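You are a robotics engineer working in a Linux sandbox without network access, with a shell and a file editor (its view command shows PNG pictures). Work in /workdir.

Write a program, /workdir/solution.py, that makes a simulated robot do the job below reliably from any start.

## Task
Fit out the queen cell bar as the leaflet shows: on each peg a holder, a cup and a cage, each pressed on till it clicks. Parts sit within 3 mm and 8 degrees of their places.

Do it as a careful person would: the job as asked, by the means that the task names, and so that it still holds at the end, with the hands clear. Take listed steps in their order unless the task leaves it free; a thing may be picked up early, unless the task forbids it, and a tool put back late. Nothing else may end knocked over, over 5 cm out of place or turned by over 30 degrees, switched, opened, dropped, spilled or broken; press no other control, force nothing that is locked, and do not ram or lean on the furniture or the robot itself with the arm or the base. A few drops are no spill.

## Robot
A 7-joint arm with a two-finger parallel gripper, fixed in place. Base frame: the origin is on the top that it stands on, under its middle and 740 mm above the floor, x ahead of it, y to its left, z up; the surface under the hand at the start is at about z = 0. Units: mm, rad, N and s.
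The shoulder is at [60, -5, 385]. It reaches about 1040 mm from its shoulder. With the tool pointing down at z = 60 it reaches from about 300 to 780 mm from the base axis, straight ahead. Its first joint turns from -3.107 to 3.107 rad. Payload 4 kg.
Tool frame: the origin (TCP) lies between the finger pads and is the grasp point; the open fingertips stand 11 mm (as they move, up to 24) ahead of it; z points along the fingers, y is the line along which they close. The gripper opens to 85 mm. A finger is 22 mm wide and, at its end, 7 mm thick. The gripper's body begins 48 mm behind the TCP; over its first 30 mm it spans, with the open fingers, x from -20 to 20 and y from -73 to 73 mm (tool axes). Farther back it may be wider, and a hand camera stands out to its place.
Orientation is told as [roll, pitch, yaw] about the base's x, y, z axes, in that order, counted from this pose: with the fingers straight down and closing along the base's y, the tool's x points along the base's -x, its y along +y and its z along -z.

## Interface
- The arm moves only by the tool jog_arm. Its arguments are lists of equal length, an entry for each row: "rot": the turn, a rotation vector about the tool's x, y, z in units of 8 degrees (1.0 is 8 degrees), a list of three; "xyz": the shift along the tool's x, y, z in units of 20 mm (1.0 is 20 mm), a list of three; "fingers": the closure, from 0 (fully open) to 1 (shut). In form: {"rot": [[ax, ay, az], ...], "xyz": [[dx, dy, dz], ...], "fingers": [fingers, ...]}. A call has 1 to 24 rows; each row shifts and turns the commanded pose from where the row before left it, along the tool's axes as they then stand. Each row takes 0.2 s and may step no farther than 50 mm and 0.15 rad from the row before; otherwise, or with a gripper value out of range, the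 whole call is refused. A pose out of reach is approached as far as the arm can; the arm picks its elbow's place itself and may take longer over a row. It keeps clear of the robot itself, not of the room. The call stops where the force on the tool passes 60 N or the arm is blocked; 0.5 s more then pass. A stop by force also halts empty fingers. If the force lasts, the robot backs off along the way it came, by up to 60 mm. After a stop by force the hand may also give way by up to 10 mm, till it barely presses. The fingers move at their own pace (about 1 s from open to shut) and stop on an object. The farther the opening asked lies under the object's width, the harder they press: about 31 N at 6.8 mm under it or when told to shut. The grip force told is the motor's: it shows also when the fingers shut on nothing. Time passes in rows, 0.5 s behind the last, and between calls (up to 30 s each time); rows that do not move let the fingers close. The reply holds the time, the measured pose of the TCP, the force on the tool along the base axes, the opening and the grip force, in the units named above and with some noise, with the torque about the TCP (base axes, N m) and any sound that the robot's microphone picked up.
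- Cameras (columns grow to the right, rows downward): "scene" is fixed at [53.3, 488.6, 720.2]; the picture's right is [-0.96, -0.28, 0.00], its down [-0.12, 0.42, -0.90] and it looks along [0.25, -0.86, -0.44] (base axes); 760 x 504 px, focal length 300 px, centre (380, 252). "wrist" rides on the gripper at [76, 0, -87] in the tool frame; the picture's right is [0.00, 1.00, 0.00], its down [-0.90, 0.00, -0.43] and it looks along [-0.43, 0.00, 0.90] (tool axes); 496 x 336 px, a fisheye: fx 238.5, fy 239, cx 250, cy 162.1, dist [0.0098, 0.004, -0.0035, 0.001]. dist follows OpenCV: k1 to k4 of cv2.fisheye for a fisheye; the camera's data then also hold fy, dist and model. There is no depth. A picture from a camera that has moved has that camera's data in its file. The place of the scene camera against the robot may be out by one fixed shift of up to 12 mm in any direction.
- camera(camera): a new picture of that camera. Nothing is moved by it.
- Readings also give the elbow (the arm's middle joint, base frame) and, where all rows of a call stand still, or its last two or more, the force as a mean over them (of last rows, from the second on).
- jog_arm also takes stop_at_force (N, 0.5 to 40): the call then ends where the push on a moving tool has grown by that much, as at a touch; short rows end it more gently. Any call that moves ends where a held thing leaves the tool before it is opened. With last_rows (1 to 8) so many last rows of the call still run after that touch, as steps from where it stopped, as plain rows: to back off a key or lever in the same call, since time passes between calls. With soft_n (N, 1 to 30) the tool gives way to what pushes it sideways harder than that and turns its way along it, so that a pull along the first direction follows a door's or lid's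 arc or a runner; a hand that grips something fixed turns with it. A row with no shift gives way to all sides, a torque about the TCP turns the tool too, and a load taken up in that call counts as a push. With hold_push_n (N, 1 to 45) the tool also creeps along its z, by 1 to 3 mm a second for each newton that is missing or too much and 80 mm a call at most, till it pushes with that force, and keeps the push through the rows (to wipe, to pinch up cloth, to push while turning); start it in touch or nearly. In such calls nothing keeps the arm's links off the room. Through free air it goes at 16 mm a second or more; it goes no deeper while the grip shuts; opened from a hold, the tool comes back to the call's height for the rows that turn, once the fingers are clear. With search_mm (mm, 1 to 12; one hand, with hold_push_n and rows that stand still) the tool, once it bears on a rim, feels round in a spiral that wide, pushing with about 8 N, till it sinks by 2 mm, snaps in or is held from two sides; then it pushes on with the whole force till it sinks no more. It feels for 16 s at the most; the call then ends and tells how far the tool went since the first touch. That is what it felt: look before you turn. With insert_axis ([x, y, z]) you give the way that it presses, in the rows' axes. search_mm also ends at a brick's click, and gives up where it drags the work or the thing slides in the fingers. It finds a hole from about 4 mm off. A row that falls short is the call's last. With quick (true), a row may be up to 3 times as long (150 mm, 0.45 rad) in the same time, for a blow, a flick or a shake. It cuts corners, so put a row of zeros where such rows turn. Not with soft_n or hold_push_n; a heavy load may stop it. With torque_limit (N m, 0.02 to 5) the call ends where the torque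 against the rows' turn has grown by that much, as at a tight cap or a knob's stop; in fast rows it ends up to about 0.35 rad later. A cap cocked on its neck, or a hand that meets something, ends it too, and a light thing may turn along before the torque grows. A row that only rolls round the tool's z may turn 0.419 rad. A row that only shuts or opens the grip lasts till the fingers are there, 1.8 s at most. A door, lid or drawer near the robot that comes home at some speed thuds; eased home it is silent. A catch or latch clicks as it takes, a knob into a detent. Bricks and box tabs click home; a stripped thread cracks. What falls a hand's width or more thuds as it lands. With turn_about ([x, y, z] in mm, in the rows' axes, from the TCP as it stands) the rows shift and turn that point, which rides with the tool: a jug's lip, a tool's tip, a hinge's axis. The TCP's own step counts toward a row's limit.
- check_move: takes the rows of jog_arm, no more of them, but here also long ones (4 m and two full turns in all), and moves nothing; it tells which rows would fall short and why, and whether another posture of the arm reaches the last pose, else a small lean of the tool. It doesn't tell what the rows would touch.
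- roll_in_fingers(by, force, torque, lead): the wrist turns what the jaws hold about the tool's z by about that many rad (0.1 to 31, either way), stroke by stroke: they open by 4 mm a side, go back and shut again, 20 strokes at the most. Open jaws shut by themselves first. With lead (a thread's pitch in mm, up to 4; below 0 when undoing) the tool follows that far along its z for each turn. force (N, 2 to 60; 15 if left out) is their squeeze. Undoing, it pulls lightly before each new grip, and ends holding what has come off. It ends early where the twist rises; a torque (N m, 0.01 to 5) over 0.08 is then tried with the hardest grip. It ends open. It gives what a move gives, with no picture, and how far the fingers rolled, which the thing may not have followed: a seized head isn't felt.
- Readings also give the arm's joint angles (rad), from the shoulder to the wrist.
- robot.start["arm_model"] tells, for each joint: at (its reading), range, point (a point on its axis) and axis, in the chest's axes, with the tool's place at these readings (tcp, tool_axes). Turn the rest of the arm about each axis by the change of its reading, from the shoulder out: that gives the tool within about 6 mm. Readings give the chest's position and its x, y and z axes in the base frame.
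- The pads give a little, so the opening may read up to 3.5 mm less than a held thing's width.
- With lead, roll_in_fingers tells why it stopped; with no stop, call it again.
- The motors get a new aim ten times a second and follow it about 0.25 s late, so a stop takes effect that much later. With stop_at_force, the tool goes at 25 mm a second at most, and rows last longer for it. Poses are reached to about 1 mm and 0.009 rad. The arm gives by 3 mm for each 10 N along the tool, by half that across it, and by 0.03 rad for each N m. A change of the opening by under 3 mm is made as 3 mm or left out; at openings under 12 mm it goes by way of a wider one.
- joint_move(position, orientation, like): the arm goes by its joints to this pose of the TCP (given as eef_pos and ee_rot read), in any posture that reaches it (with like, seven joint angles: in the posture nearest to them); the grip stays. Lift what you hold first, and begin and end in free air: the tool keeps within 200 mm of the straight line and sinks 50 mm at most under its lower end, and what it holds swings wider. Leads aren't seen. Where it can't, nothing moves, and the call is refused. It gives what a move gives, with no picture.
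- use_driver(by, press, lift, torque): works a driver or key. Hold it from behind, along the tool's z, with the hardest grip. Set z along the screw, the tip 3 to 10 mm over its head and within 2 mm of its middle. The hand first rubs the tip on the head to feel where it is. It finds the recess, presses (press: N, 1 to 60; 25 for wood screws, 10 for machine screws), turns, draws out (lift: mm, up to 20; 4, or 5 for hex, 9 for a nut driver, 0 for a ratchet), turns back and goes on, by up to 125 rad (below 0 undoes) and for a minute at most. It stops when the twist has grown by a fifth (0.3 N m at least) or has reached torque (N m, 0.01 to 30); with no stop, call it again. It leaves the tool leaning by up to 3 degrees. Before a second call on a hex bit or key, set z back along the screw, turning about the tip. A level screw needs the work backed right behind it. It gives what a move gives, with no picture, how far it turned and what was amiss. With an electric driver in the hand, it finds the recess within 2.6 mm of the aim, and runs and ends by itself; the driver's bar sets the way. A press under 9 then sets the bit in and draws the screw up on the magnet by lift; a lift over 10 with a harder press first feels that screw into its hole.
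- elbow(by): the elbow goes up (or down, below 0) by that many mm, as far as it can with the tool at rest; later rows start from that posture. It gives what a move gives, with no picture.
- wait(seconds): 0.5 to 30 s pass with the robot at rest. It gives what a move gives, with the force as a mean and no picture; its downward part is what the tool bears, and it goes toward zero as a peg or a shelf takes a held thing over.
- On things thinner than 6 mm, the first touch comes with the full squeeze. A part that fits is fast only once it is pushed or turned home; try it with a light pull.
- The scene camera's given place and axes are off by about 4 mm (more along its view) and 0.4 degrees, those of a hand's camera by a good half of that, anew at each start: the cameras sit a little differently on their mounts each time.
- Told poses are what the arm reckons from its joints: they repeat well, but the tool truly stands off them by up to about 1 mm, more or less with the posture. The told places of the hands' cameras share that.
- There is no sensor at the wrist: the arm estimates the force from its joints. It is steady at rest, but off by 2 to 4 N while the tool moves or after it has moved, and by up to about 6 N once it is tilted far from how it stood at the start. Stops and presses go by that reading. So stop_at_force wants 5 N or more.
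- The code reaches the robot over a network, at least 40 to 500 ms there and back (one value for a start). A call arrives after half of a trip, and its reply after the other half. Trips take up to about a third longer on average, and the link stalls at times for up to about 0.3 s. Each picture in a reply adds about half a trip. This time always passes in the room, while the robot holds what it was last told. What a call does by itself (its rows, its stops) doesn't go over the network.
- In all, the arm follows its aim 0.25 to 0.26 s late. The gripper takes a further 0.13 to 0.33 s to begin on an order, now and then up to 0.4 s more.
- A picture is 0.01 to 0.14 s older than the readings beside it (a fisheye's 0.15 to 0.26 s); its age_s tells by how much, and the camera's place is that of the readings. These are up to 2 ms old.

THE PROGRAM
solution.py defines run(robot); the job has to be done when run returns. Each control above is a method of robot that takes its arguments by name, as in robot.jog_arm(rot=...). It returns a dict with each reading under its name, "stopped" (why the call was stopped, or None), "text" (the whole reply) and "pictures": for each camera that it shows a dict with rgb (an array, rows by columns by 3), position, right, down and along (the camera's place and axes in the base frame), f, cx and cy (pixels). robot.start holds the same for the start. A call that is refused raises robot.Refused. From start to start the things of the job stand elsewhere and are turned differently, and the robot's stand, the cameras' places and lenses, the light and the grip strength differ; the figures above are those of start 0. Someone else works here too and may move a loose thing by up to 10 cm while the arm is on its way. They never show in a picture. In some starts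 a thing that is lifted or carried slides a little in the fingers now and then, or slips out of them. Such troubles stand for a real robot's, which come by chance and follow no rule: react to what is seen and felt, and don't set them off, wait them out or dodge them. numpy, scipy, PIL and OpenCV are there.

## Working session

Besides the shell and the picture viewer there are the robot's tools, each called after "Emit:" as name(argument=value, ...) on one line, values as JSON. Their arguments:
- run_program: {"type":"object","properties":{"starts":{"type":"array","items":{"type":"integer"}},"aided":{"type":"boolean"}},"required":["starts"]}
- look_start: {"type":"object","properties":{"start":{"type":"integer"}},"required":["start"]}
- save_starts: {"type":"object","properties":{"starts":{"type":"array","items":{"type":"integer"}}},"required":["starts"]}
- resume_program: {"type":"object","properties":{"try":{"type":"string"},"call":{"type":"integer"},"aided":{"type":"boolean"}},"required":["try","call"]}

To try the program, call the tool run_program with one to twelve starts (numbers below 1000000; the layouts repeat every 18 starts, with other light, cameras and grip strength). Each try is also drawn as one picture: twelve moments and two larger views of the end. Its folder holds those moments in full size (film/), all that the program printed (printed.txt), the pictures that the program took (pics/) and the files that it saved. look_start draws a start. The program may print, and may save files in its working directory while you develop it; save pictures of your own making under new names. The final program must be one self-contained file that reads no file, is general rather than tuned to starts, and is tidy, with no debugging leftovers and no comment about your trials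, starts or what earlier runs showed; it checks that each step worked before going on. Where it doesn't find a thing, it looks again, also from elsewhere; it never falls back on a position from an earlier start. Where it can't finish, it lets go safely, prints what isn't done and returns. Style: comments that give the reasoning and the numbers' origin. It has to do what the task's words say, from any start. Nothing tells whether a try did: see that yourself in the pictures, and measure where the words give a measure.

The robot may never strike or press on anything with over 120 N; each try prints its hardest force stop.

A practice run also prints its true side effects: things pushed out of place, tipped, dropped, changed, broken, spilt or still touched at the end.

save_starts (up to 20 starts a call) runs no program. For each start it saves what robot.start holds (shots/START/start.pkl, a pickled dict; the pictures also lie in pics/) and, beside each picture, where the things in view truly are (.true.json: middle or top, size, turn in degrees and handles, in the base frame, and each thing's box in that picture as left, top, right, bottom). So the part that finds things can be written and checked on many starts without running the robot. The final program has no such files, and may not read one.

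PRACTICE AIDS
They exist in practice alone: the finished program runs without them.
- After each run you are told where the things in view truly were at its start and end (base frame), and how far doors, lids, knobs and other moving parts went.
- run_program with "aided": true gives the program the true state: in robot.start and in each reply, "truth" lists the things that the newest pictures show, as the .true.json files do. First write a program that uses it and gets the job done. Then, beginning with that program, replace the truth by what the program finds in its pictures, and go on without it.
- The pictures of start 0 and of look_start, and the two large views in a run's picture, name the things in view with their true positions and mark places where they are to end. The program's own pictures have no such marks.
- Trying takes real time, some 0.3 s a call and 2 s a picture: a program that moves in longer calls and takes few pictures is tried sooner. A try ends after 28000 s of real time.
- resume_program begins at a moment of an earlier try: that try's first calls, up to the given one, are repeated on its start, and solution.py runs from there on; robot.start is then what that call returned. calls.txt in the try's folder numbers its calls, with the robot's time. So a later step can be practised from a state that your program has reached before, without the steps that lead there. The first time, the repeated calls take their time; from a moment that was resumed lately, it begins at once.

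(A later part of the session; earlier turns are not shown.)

View /workdir/tmp/sc0.png

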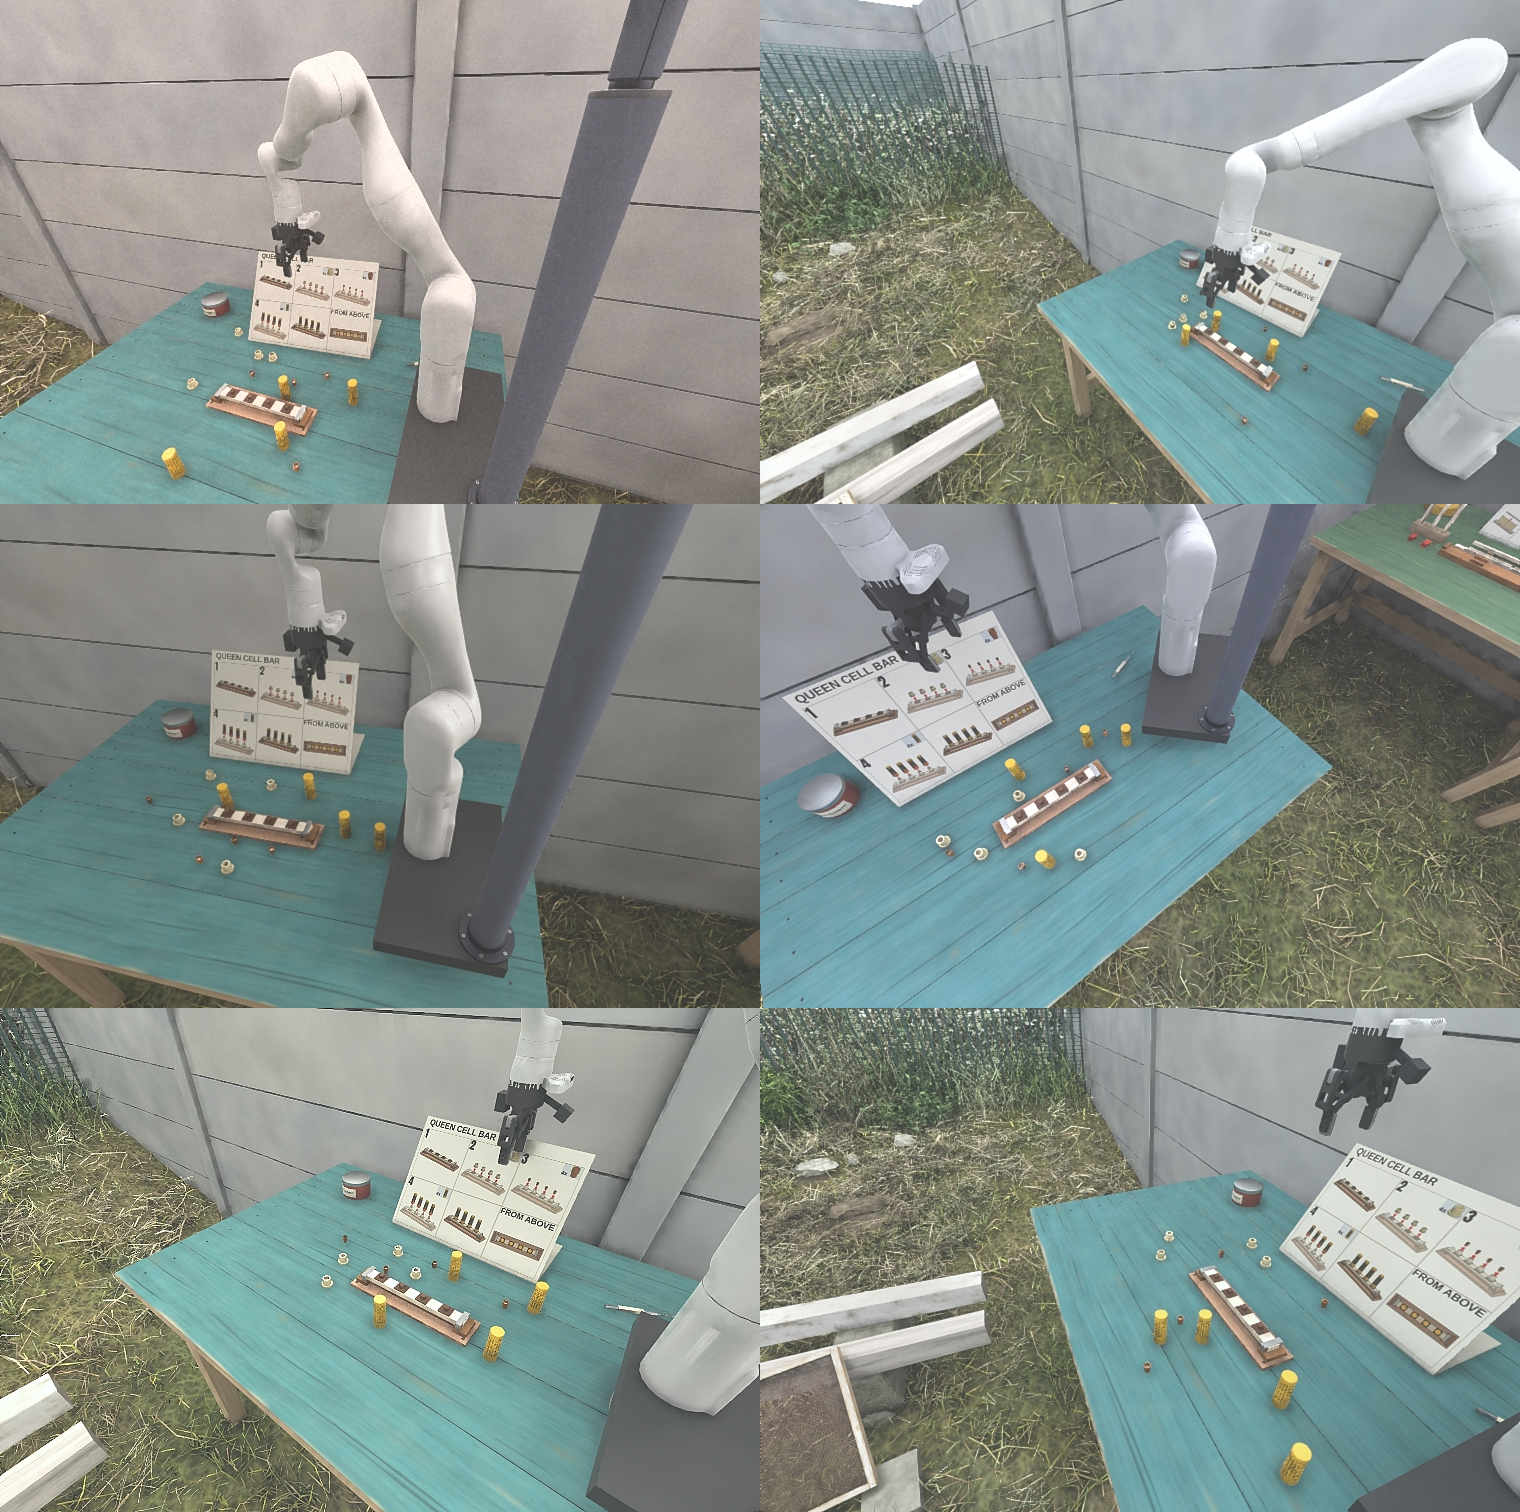

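View /workdir/tmp/sc1.png

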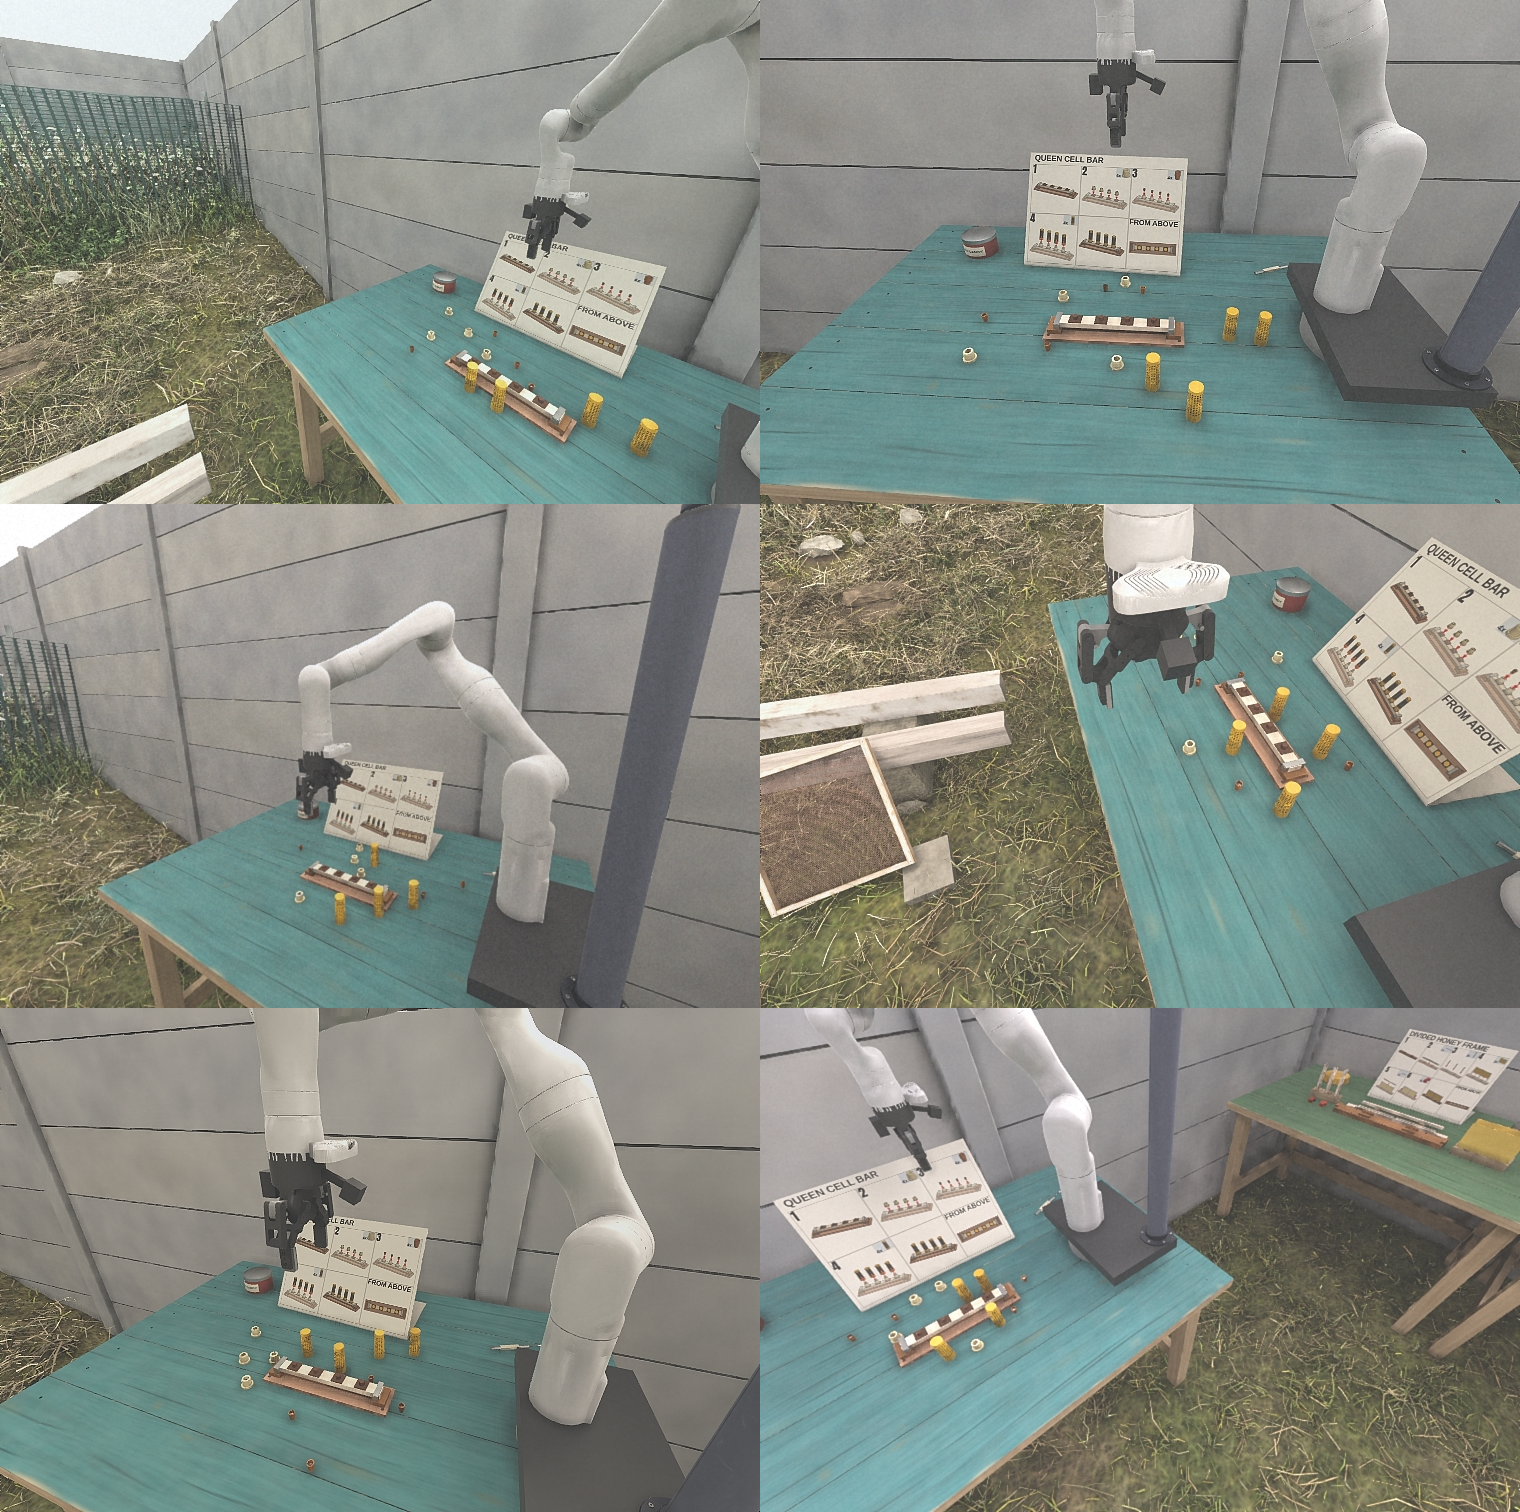

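View /workdir/tmp/sc2.png

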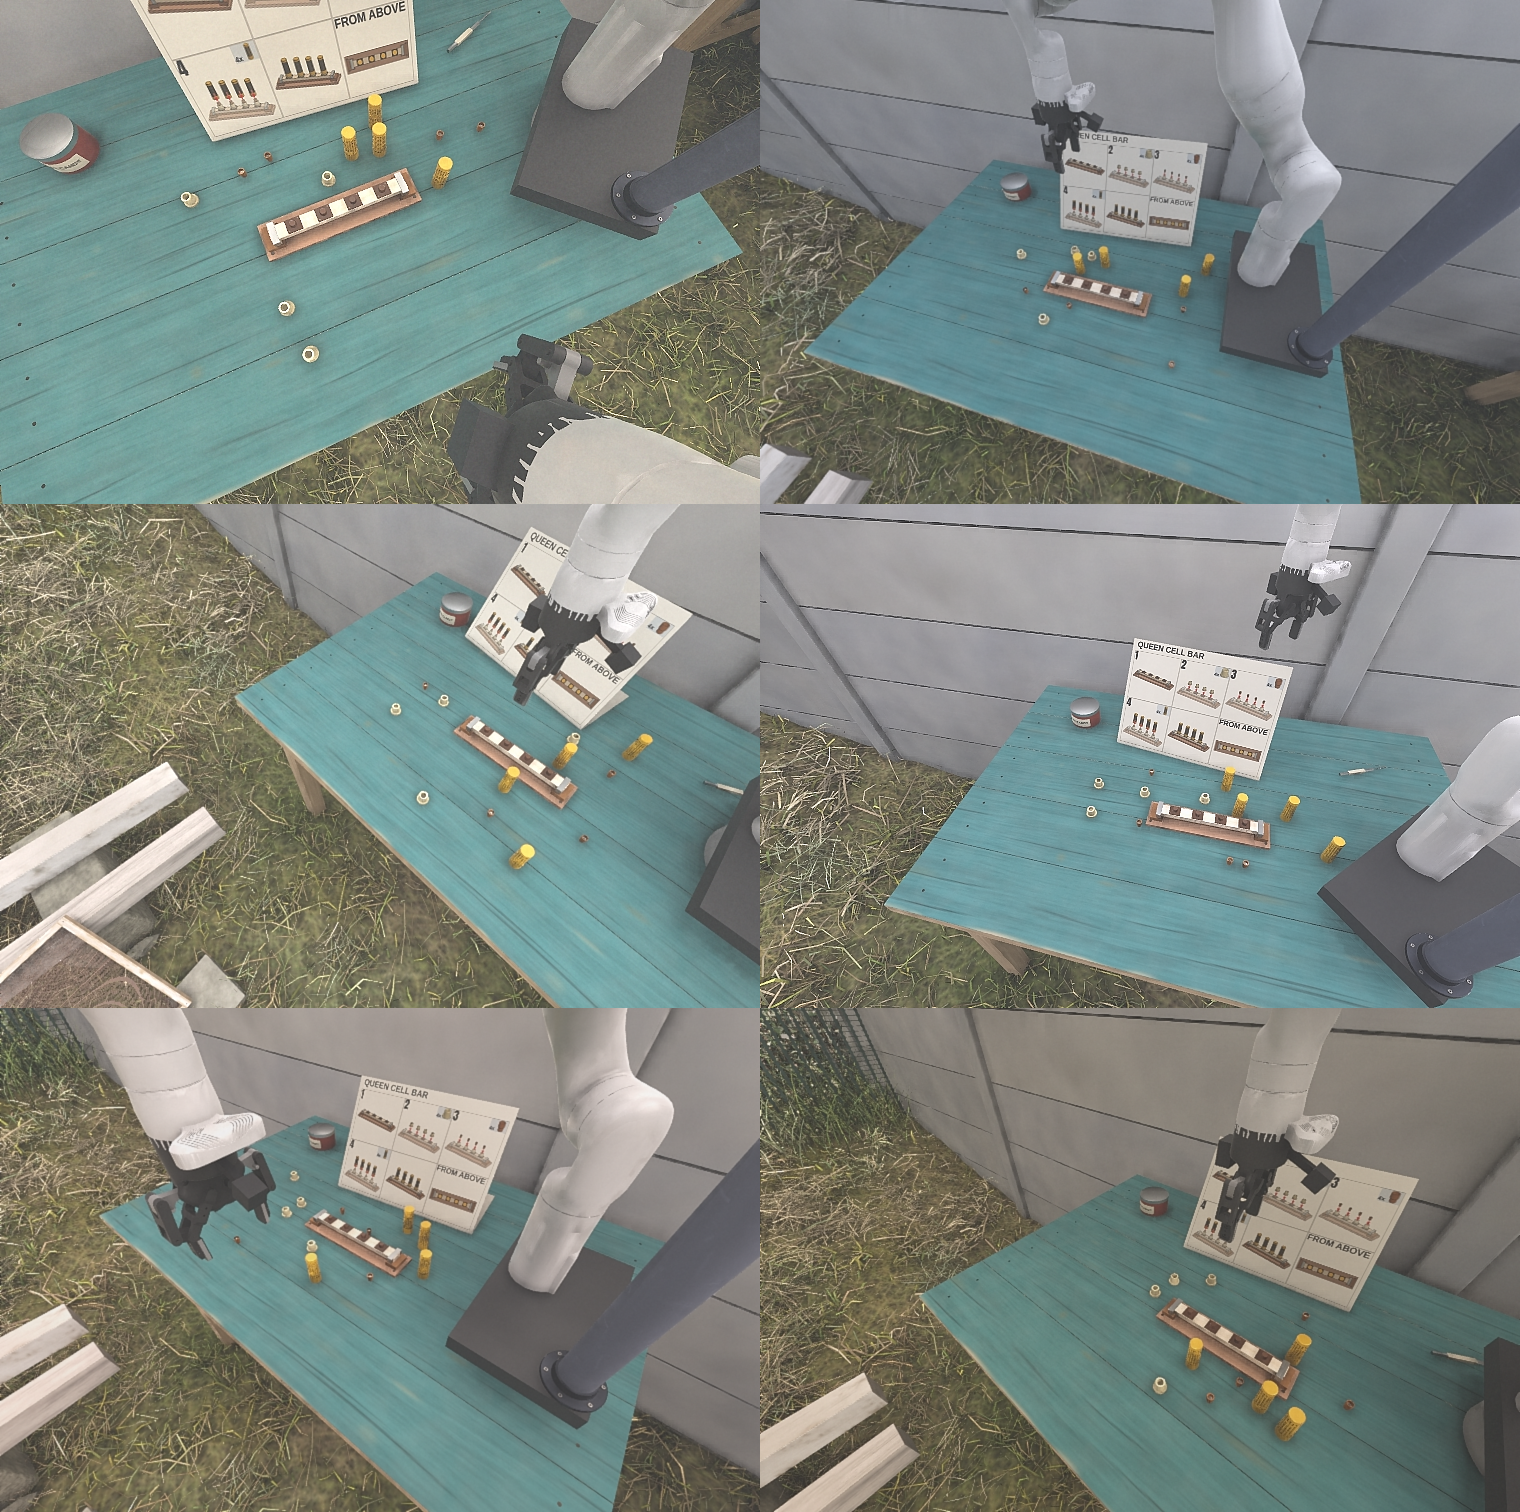

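View /workdir/tmp/wr.png

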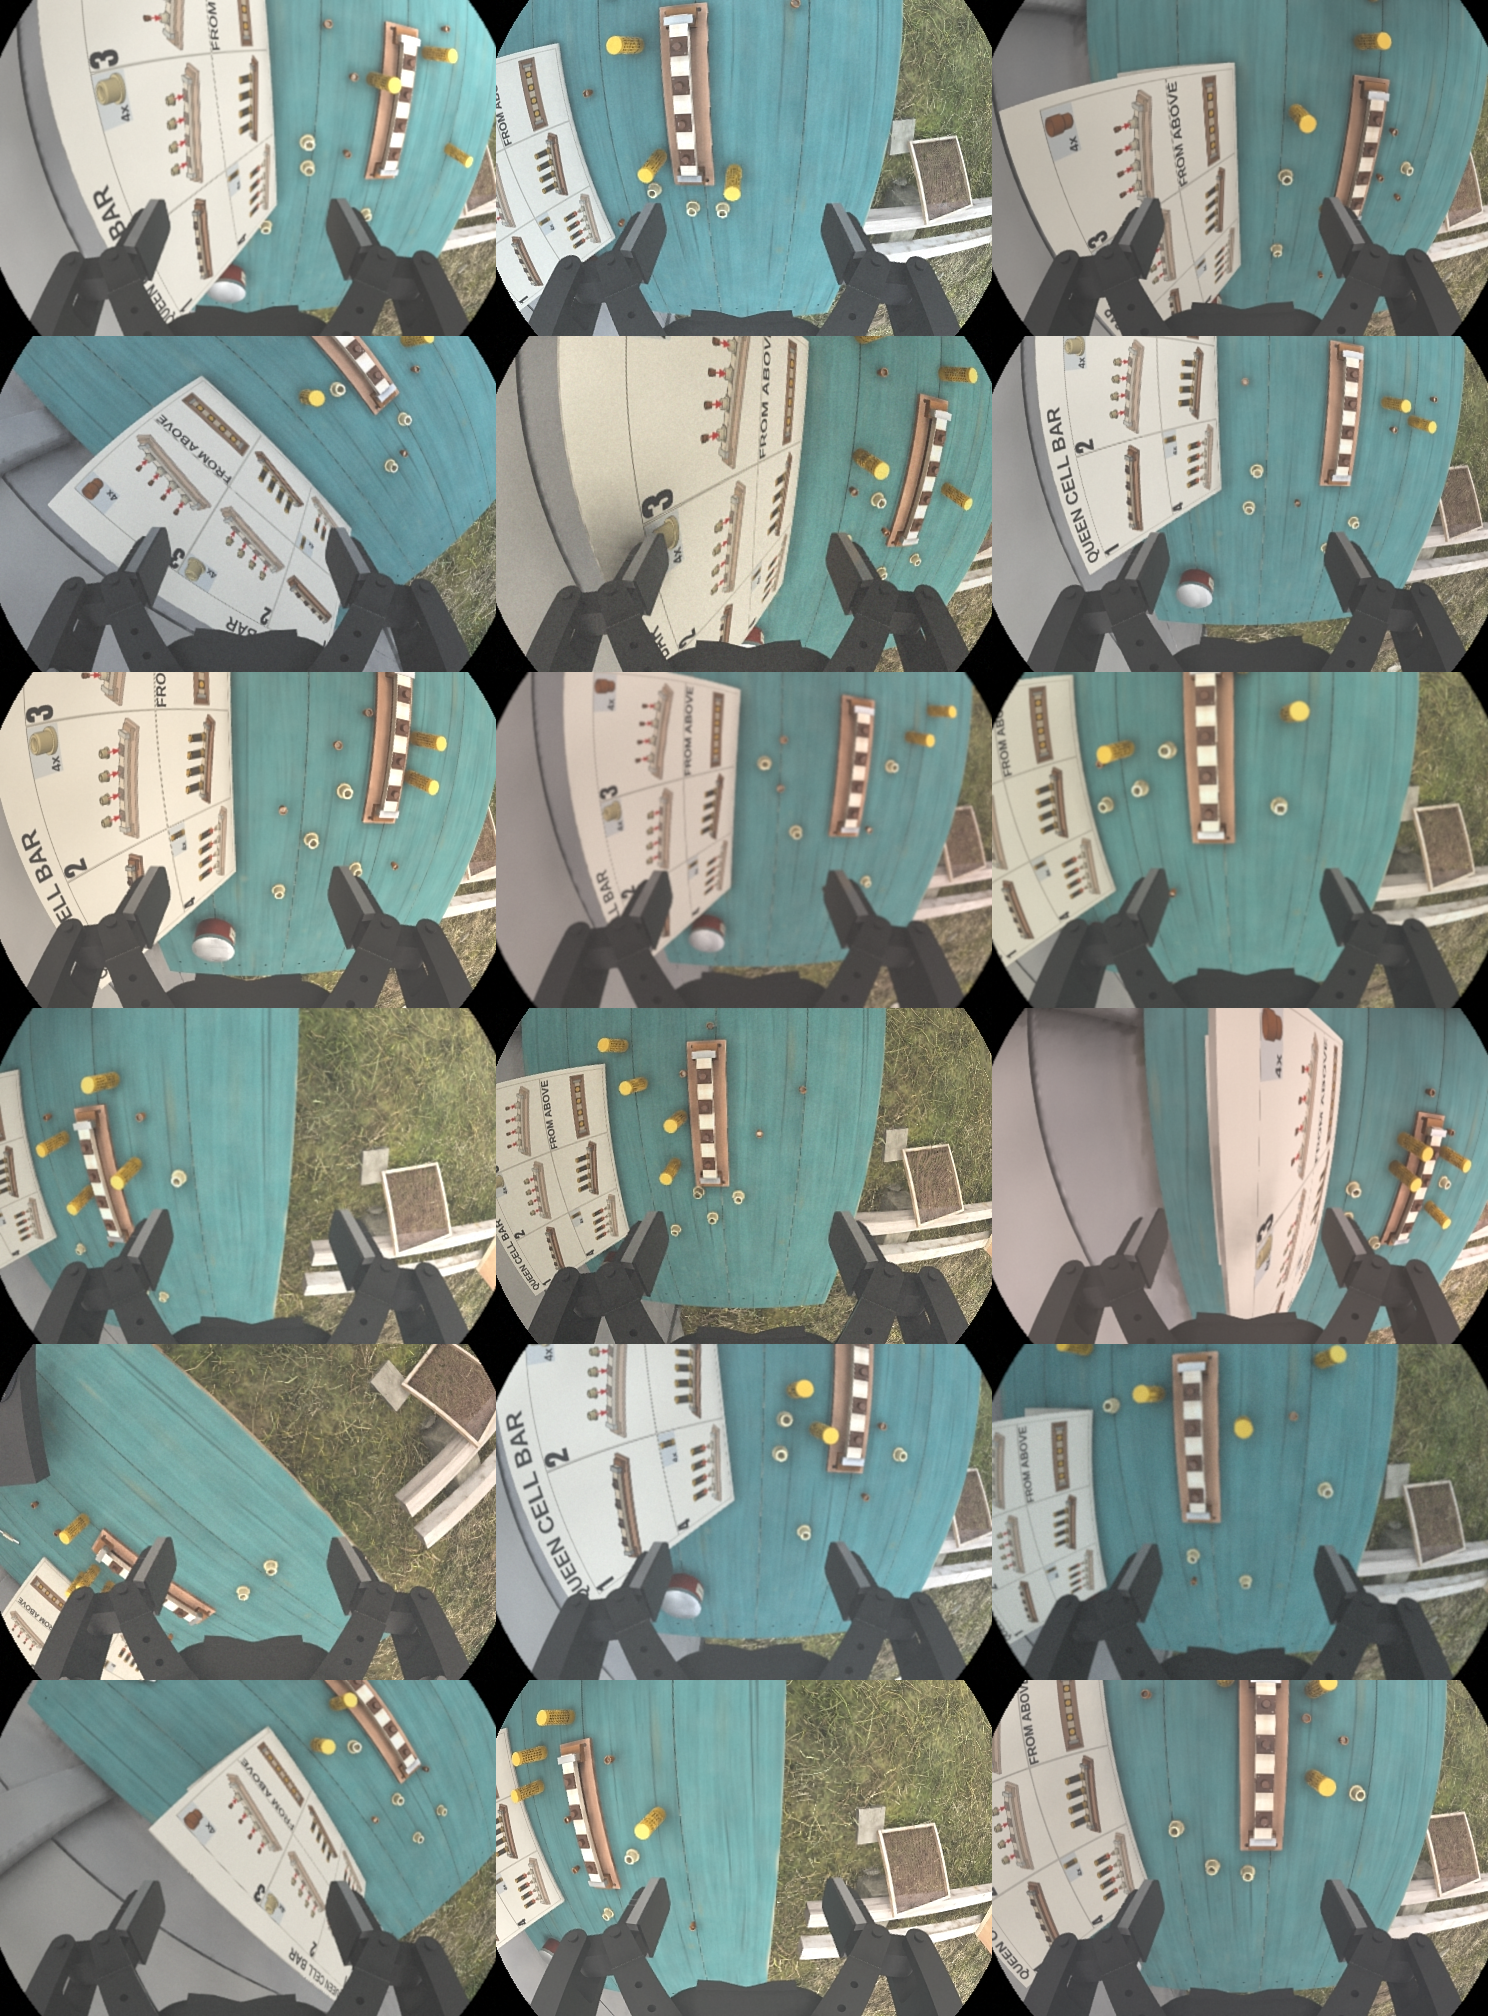

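```bash
cd /workdir; cat > base.py <<'E'
import numpy as np, cv2, pickle
from scipy.spatial.transform import Rotation as Rot
DOWN=np.diag([-1.,1.,-1.])
def pose(r):
    return np.array(r['eef_pos'],float), Rot.from_euler('xyz',r['ee_rot']).as_matrix()@DOWN
def ori(yaw=0,pitch=0,roll=0):
    return Rot.from_euler('xyz',[roll,pitch,yaw]).as_matrix()@DOWN
class Arm:
    def __init__(s,robot):
        s.r=robot; s.last=robot.start; s.g=0.; s.pics=[]
    def rows(s,wps,step=40,turn=0.14):
        p,R=pose(s.last); X=[];A=[]
        for q,Q in wps:
            q=np.array(q,float)
            rv=Rot.from_matrix(R.T@Q).as_rotvec()
            n=max(1,int(np.ceil(max(np.linalg.norm(q-p)/step,np.linalg.norm(rv)/turn))))
            d=(q-p)/n
            for i in range(n):
                X.append((R.T@d/20).tolist()); A.append((np.degrees(rv/n)/8).tolist())
                R=R@Rot.from_rotvec(rv/n).as_matrix()
            p=q
        return X,A
    def go(s,*wps,step=40,**kw):
        X,A=s.rows(wps,step)
        for i in range(0,len(X),24):
            s.last=s.r.jog_arm(xyz=X[i:i+24],rot=A[i:i+24],fingers=[s.g]*len(X[i:i+24]),**kw)
            if s.last['stopped']: break
        print('go',np.round(wps[-1][0],1),'->',s.last['text'].replace('\n',' | '),list(s.last.get('pictures',{})))
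        return s.last
    def grip(s,g):
        s.g=g
        s.last=s.r.jog_arm(xyz=[[0,0,0]],rot=[[0,0,0]],fingers=[g])
        print('grip',g,'->',s.last['text'].replace('\n',' | '))
    def pic(s,c='wrist'):
        r=s.r.camera(camera=c); p=r['pictures'][c]; p['tcp']=pose(s.last); p['opening']=s.last['opening']; s.pics.append(p); 
        pickle.dump(s.pics,open('pics.pkl','wb'))
        print('pic',len(s.pics)-1,r['text'].replace('\n',' | '))
        return p
E
cat base.py > solution.py; cat >> solution.py <<'E'
def run(robot):
    a=Arm(robot)
    a.go(([507,-150,340],ori()))
    a.go(([500,0,300],ori()))
    a.pic()
    # leaflet
    R=ori(-np.pi/2,-0.5)
    a.go(([497,-60,230],R)); a.pic()
    a.go(([600,-130,200],R)); a.pic()
    a.go(([500,-130,200],R)); a.pic()
    a.go(([390,-130,200],R)); a.pic()
    a.go(([390,-110,130],R)); a.pic()
    a.go(([500,-110,130],R)); a.pic()
    a.go(([600,-110,130],R)); a.pic()
    a.go(([580,0,200],ori()))
    a.go(([560,60,200],ori())); a.pic()
    a.go(([560,60,120],ori())); a.pic()
    a.go(([600,70,90],ori())); a.pic()
    a.go(([733,55,100],ori())); a.pic()
    a.go(([750,55,50],ori())); a.pic()
    a.go(([750,55,150],ori()),([337,168,150],ori()))
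    a.go(([350,168,100],ori())); a.pic()
    a.go(([340,190,45],ori())); a.pic()
    a.go(([340,190,150],ori()),([580,245,150],ori())); a.pic()
    a.go(([560,245,100],ori())); a.pic()
    a.go(([580,245,60],ori())); a.pic()
    a.go(([580,245,160],ori())); a.pic('scene')
E
```

```text
(no output)
```

Emit:
run_program(starts=[0], aided=true)

```text
start 0: the program ran to its end; ended at 34 s after 41 calls; force stops 0; side effects: none; picture: runs/003_start0/film.png
truly, at the start (base frame, mm): cup holder middle [733.0, 55.0, 10.0], turned 11.0 degrees; cell cup middle [457.0, -27.0, 9.0], turned -177.0 degrees; roller cage middle [580.0, 245.0, 36.0], turned -145.0 degrees; cup holder middle [573.0, -95.0, 10.0], turned 79.0 degrees; cell cup middle [337.0, 168.0, 9.0], turned -147.0 degrees; roller cage middle [277.0, -24.0, 36.0], turned -58.0 degrees; cup holder middle [753.0, -161.0, 10.0], turned 99.0 degrees; cell cup middle [591.0, -21.0, 9.0], turned 2.0 degrees; roller cage middle [393.0, 130.0, 36.0], turned -149.0 degrees; cup holder middle [620.0, -90.0, 10.0], turned 119.0 degrees; cell cup middle [377.0, -75.0, 9.0], turned 54.0 degrees; roller cage middle [457.0, 15.0, 36.0], turned -81.0 degrees; cell bar leaflet middle [497.0, -254.0, 133.0], turned -176.0 degrees
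truly, at the end (base frame, mm): cup holder middle [733.0, 55.0, 10.0], turned 11.0 degrees; roller cage middle [580.0, 245.0, 36.0], turned -145.0 degrees; cup holder middle [573.0, -95.0, 10.0], turned 79.0 degrees; cell cup middle [337.0, 168.0, 9.0], turned -147.0 degrees; roller cage middle [277.0, -24.0, 36.0], turned -58.0 degrees; cup holder middle [753.0, -161.0, 10.0], turned 99.0 degrees; cell cup middle [591.0, -21.0, 9.0], turned 2.0 degrees; roller cage middle [393.0, 130.0, 36.0], turned -149.0 degrees; cup holder middle [620.0, -90.0, 10.0], turned 119.0 degrees; cell cup middle [377.0, -75.0, 9.0], turned 54.0 degrees; roller cage middle [457.0, 15.0, 36.0], turned -81.0 degrees
 [0.698, -5.236] | chest position: [-0.0, -0.1, 384.9] | chest axes: [[1.0, 0.0, 0.0], [0.0, 1.0, 0.0], [0.0, 0.0, 1.0]] []
pic 13 taken
go [340 190  45] -> time: 26.7 | eef_pos: [340.2, 190.4, 45.0] | ee_rot: [-0.005, 0.002, -0.005] | wrist_force: [1.5, -0.8, 1.4] | torque: [0.0, 0.12, -0.21] | opening: 85.3 | finger_force: 0.0 | joint angles: [1.456, 1.623, 1.546, 2.248, -1.623, 1.583, -2.354] | elbow: [120.1, 416.1, 356.0] | joints allow a turn about the tool's z of: [0.698, -5.411] | chest position: [-0.0, -0.1, 384.9] | chest axes: [[1.0, 0.0, 0.0], [0.0, 1.0, 0.0], [0.0, 0.0, 1.0]] []
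pic 14 taken
go [580 245 150] -> time: 29.5 | eef_pos: [580.1, 244.1, 151.5] | ee_rot: [0.0, 0.002, 0.002] | wrist_force: [-0.7, -1.7, 0.4] | torque: [-0.03, -0.07, 0.02] | opening: 85.3 | finger_force: 0.1 | joint angles: [1.028, 1.438, 1.653, 1.368, -1.457, 1.679, -2.787] | elbow: [287.1, 351.0, 434.0] | joints allow a turn about the tool's z of: [0.175, -5.934] | chest position: [-0.0, -0.1, 384.9] | chest axes: [[1.0, 0.0, 0.0], [0.0, 1.0, 0.0], [0.0, 0.0, 1.0]] []
pic 15 taken
go [560 245 100] -> time: 30.6 | eef_pos: [560.5, 246.2, 99.8] | ee_rot: [0.005, -0.01, -0.005] | wrist_force: [1.7, -1.3, 1.2] | torque: [0.08, 0.03, -0.02] | opening: 85.3 | finger_force: 0.0 | joint angles: [1.084, 1.517, 1.613, 1.48, -1.531, 1.611, -2.747] | elbow: [268.0, 365.9, 401.0] | joints allow a turn about the tool's z of: [0.175, -5.76] | chest position: [-0.0, -0.1, 384.9] | chest axes: [[1.0, 0.0, 0.0], [0.0, 1.0, 0.0], [0.0, 0.0, 1.0]] []
pic 16 taken
go [580 245  60] -> time: 31.9 | eef_pos: [579.8, 244.3, 60.1] | ee_rot: [0.002, 0.002, 0.004] | wrist_force: [0.2, -1.7, 0.7] | torque: [0.1, -0.1, 0.04] | opening: 85.3 | finger_force: 0.2 | joint angles: [1.03, 1.576, 1.571, 1.393, -1.576, 1.573, -2.777] | elbow: [286.9, 355.1, 377.2] | joints allow a turn about the tool's z of: [0.175, -5.76] | chest position: [-0.0, -0.1, 384.9] | chest axes: [[1.0, 0.0, 0.0], [0.0, 1.0, 0.0], [0.0, 0.0, 1.0]] []
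pic 17 taken
go [580 245 160] -> time: 33.4 | eef_pos: [580.5, 245.9, 160.7] | ee_rot: [0.004, 0.0, 0.004] | wrist_force: [-0.2, -0.4, -0.8] | torque: [0.11, -0.04, -0.12] | opening: 85.3 | finger_force: 0.1 | joint angles: [1.028, 1.426, 1.663, 1.365, -1.45, 1.691, -2.789] | elbow: [286.0, 351.0, 439.0] | joints allow a turn about the tool's z of: [0.175, -5.934] | chest position: [-0.0, -0.1, 384.9] | chest axes: [[1.0, 0.0, 0.0], [0.0, 1.0, 0.0], [0.0, 0.0, 1.0]] []
pic 18 taken
```

```bash
cd /workdir; ls runs/003_start0 runs/003_start0/pics; cut -c1-330 runs/003_start0/printed.txt | grep -v '^pic'; head -20 runs/003_start0/calls.txt | cut -c1-300; cat > mp.py <<'E'
import pickle,sys,numpy as np,cv2
P=pickle.load(open(sys.argv[1],'rb'))
idx=eval(sys.argv[2]); sc=float(sys.argv[3]); nc=int(sys.argv[4])
ims=[cv2.resize(P[i]['rgb'],None,fx=sc,fy=sc,interpolation=cv2.INTER_CUBIC) for i in idx]
while len(ims)%nc: ims.append(ims[0]*0)
cv2.imwrite('tmp/m.png',np.vstack([np.hstack(ims[i:i+nc]) for i in range(0,len(ims),nc)])[...,::-1])
E
python mp.py runs/003_start0/pics.pkl 'range(2,8)' 1.8 2; cp tmp/m.png tmp/m1.png;  python mp.py runs/003_start0/pics.pkl '[9,10,12,14,16,17]' 1.8 2
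```

```text
runs/003_start0:
calls.txt
film
film.png
pics
pics.pkl
printed.txt
solution.py

runs/003_start0/pics:
000_scene.json
000_scene.png
000_wrist.json
000_wrist.png
003_wrist.json
003_wrist.png
006_wrist.json
006_wrist.png
008_wrist.json
008_wrist.png
010_wrist.json
010_wrist.png
012_wrist.json
012_wrist.png
014_wrist.json
014_wrist.png
017_wrist.json
017_wrist.png
019_wrist.json
019_wrist.png
022_wrist.json
022_wrist.png
025_wrist.json
025_wrist.png
027_wrist.json
027_wrist.png
029_wrist.json
029_wrist.png
031_wrist.json
031_wrist.png
035_wrist.json
035_wrist.png
037_wrist.json
037_wrist.png
039_wrist.json
039_wrist.png
042_wrist.json
042_wrist.png
044_wrist.json
044_wrist.png
046_scene.json
046_scene.png
go [ 507 -150  340] -> time: 1.0 | eef_pos: [506.8, -149.4, 340.1] | ee_rot: [-0.004, -0.002, 0.0] | wrist_force: [0.3, -1.2, 0.7] | torque: [-0.13, -0.04, -0.12] | opening: 85.3 | finger_force: 0.0 | joint angles: [0.052, 0.469, 0.576, 1.529, -0.264, 1.218, -2.578] | elbow: [253.0, 4.0, 759.0] | joints allow a turn about the to
go [500   0 300] -> time: 2.4 | eef_pos: [500.4, 0.5, 300.9] | ee_rot: [0.002, 0.0, 0.0] | wrist_force: [0.4, -1.4, 0.1] | torque: [0.16, -0.09, -0.06] | opening: 85.3 | finger_force: 0.0 | joint angles: [0.379, 0.443, 0.548, 1.703, -0.26, 1.068, -2.889] | elbow: [232.9, 61.9, 763.9] | joints allow a turn about the tool's z of: 
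go [497 -60 230] -> time: 5.7 | eef_pos: [497.0, -43.9, 249.9] | ee_rot: [-0.091, -0.366, -1.096] | wrist_force: [-1.1, 0.3, 1.2] | torque: [-0.05, -0.07, 0.17] | opening: 85.3 | finger_force: 0.1 | joint angles: [0.717, 1.751, 2.412, 1.895, -1.389, 2.051, -3.06] | elbow: [382.0, 258.9, 304.9] | out of reach, approached as far a
go [ 600 -130  200] -> time: 6.7 | eef_pos: [497.3, -45.5, 249.9] | ee_rot: [-0.089, -0.364, -1.096] | wrist_force: [-0.7, -0.2, 1.2] | torque: [-0.04, -0.11, 0.02] | opening: 85.3 | finger_force: 0.0 | joint angles: [0.714, 1.747, 2.409, 1.895, -1.389, 2.049, -3.058] | elbow: [383.0, 258.0, 307.0] | out of reach, approached as 
go [ 500 -130  200] -> time: 7.6 | eef_pos: [496.6, -46.6, 248.5] | ee_rot: [-0.091, -0.365, -1.105] | wrist_force: [0.4, -0.1, 1.6] | torque: [-0.06, 0.1, 0.06] | opening: 85.3 | finger_force: 0.2 | joint angles: [0.712, 1.749, 2.405, 1.895, -1.389, 2.047, -3.065] | elbow: [382.9, 258.0, 306.1] | out of reach, approached as far
go [ 390 -130  200] -> time: 8.8 | eef_pos: [458.7, -74.3, 233.0] | ee_rot: [-0.068, -0.406, -1.243] | wrist_force: [0.8, 0.1, 0.8] | torque: [0.11, 0.29, -0.1] | opening: 85.3 | finger_force: 0.0 | joint angles: [0.682, 1.822, 2.447, 2.032, -1.354, 2.051, -3.056] | elbow: [386.0, 244.0, 276.0] | out of reach, approached as far 
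go [ 390 -110  130] -> time: 9.8 | eef_pos: [451.1, -77.4, 225.6] | ee_rot: [-0.068, -0.415, -1.258] | wrist_force: [0.2, -1.3, 1.2] | torque: [0.17, -0.06, -0.04] | opening: 85.3 | finger_force: 0.1 | joint angles: [0.689, 1.843, 2.442, 2.059, -1.351, 2.04, -3.06] | elbow: [382.1, 244.0, 267.9] | out of reach, approached as far
go [ 500 -110  130] -> time: 10.7 | eef_pos: [451.4, -78.6, 224.1] | ee_rot: [-0.069, -0.416, -1.258] | wrist_force: [-0.7, 0.2, 0.9] | torque: [-0.09, 0.09, 0.09] | opening: 85.3 | finger_force: 0.0 | joint angles: [0.688, 1.847, 2.438, 2.059, -1.354, 2.039, -3.061] | elbow: [382.7, 243.1, 266.9] | out of reach, approached as f
go [ 600 -110  130] -> time: 11.7 | eef_pos: [451.5, -78.5, 224.2] | ee_rot: [-0.069, -0.416, -1.258] | wrist_force: [-0.9, 0.2, 0.9] | torque: [-0.1, 0.07, 0.1] | opening: 85.3 | finger_force: 0.1 | joint angles: [0.688, 1.845, 2.438, 2.059, -1.354, 2.039, -3.061] | elbow: [383.2, 244.1, 266.8] | out of reach, approached as far
go [580   0 200] -> time: 14.5 | eef_pos: [580.5, -0.6, 199.2] | ee_rot: [0.004, 0.002, 0.002] | wrist_force: [0.8, -0.6, 1.9] | torque: [0.01, -0.1, -0.04] | opening: 85.3 | finger_force: 0.1 | joint angles: [0.67, 1.337, 1.695, 1.559, -1.337, 1.698, -2.224] | elbow: [389.0, 245.9, 475.9] | joints allow a turn about the tool's 
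go [560  60 200] -> time: 15.6 | eef_pos: [560.3, 59.9, 199.8] | ee_rot: [0.0, -0.004, -0.003] | wrist_force: [-0.1, -2.2, 0.6] | torque: [0.22, -0.21, 0.0] | opening: 85.3 | finger_force: 0.0 | joint angles: [0.82, 1.34, 1.717, 1.628, -1.332, 1.698, -2.304] | elbow: [350.0, 292.0, 474.9] | joints allow a turn about the tool's z
go [560  60 120] -> time: 16.8 | eef_pos: [559.8, 59.8, 120.2] | ee_rot: [0.0, 0.002, -0.003] | wrist_force: [-0.1, -1.1, -0.1] | torque: [0.0, 0.02, 0.03] | opening: 85.3 | finger_force: 0.0 | joint angles: [0.819, 1.463, 1.62, 1.676, -1.456, 1.609, -2.283] | elbow: [355.0, 298.0, 424.0] | joints allow a turn about the tool's z
go [600  70  90] -> time: 17.9 | eef_pos: [600.4, 70.0, 89.4] | ee_rot: [-0.001, 0.003, -0.003] | wrist_force: [-0.4, -1.1, 1.0] | torque: [-0.08, -0.16, -0.03] | opening: 85.3 | finger_force: 0.0 | joint angles: [0.768, 1.513, 1.576, 1.515, -1.51, 1.581, -2.396] | elbow: [369.9, 284.0, 402.2] | joints allow a turn about the too
go [733  55 100] -> time: 19.5 | eef_pos: [732.7, 55.5, 100.8] | ee_rot: [-0.005, 0.007, 0.006] | wrist_force: [-1.8, -1.5, 0.5] | torque: [0.02, -0.18, 0.09] | opening: 85.3 | finger_force: 0.1 | joint angles: [0.456, 1.51, 1.569, 0.838, -1.517, 1.614, -2.752] | elbow: [442.9, 174.0, 404.0] | joints allow a turn about the tool'
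go [750  55  50] -> time: 20.7 | eef_pos: [750.6, 55.0, 49.6] | ee_rot: [0.0, -0.009, -0.003] | wrist_force: [0.1, -1.4, 1.3] | torque: [-0.08, 0.06, 0.13] | opening: 85.3 | finger_force: 0.0 | joint angles: [0.407, 1.573, 1.517, 0.737, -1.534, 1.525, -2.815] | elbow: [450.8, 155.9, 376.9] | joints allow a turn about the tool's 
go [337 168 150] -> time: 24.5 | eef_pos: [336.6, 166.9, 150.2] | ee_rot: [0.007, 0.0, 0.004] | wrist_force: [0.8, -0.9, 0.8] | torque: [-0.02, 0.15, -0.06] | opening: 85.3 | finger_force: 0.1 | joint angles: [1.414, 1.401, 1.789, 2.281, -1.306, 1.628, -2.244] | elbow: [138.0, 408.8, 449.0] | joints allow a turn about the tool's
go [350 168 100] -> time: 25.5 | eef_pos: [350.0, 167.7, 100.0] | ee_rot: [-0.003, 0.002, 0.003] | wrist_force: [0.5, -1.2, 1.9] | torque: [-0.06, 0.25, 0.06] | opening: 85.3 | finger_force: 0.1 | joint angles: [1.384, 1.51, 1.67, 2.262, -1.457, 1.607, -2.255] | elbow: [149.9, 410.9, 404.0] | joints allow a turn about the tool's
go [340 190  45] -> time: 26.7 | eef_pos: [340.2, 190.4, 45.0] | ee_rot: [-0.005, 0.002, -0.005] | wrist_force: [1.5, -0.8, 1.4] | torque: [0.0, 0.12, -0.21] | opening: 85.3 | finger_force: 0.0 | joint angles: [1.456, 1.623, 1.546, 2.248, -1.623, 1.583, -2.354] | elbow: [120.1, 416.1, 356.0] | joints allow a turn about the tool'
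go [580 245 150] -> time: 29.5 | eef_pos: [580.1, 244.1, 151.5] | ee_rot: [0.0, 0.002, 0.002] | wrist_force: [-0.7, -1.7, 0.4] | torque: [-0.03, -0.07, 0.02] | opening: 85.3 | finger_force: 0.1 | joint angles: [1.028, 1.438, 1.653, 1.368, -1.457, 1.679, -2.787] | elbow: [287.1, 351.0, 434.0] | joints allow a turn about the tool'
go [560 245 100] -> time: 30.6 | eef_pos: [560.5, 246.2, 99.8] | ee_rot: [0.005, -0.01, -0.005] | wrist_force: [1.7, -1.3, 1.2] | torque: [0.08, 0.03, -0.02] | opening: 85.3 | finger_force: 0.0 | joint angles: [1.084, 1.517, 1.613, 1.48, -1.531, 1.611, -2.747] | elbow: [268.0, 365.9, 401.0] | joints allow a turn about the tool's
go [580 245  60] -> time: 31.9 | eef_pos: [579.8, 244.3, 60.1] | ee_rot: [0.002, 0.002, 0.004] | wrist_force: [0.2, -1.7, 0.7] | torque: [0.1, -0.1, 0.04] | opening: 85.3 | finger_force: 0.2 | joint angles: [1.03, 1.576, 1.571, 1.393, -1.576, 1.573, -2.777] | elbow: [286.9, 355.1, 377.2] | joints allow a turn about the tool's z 
go [580 245 160] -> time: 33.4 | eef_pos: [580.5, 245.9, 160.7] | ee_rot: [0.004, 0.0, 0.004] | wrist_force: [-0.2, -0.4, -0.8] | torque: [0.11, -0.04, -0.12] | opening: 85.3 | finger_force: 0.1 | joint angles: [1.028, 1.426, 1.663, 1.365, -1.45, 1.691, -2.789] | elbow: [286.0, 351.0, 439.0] | joints allow a turn about the tool'
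1 1.0 s jog_arm
2 2.4 s jog_arm
3 2.5 s camera
4 5.7 s jog_arm
5 5.8 s camera
6 6.7 s jog_arm
7 6.8 s camera
8 7.6 s jog_arm
9 7.7 s camera
10 8.8 s jog_arm
11 8.9 s camera
12 9.8 s jog_arm
13 9.9 s camera
14 10.7 s jog_arm
15 10.8 s camera
16 11.7 s jog_arm
17 11.8 s camera
18 14.5 s jog_arm
19 15.6 s jog_arm
20 15.7 s camera
```

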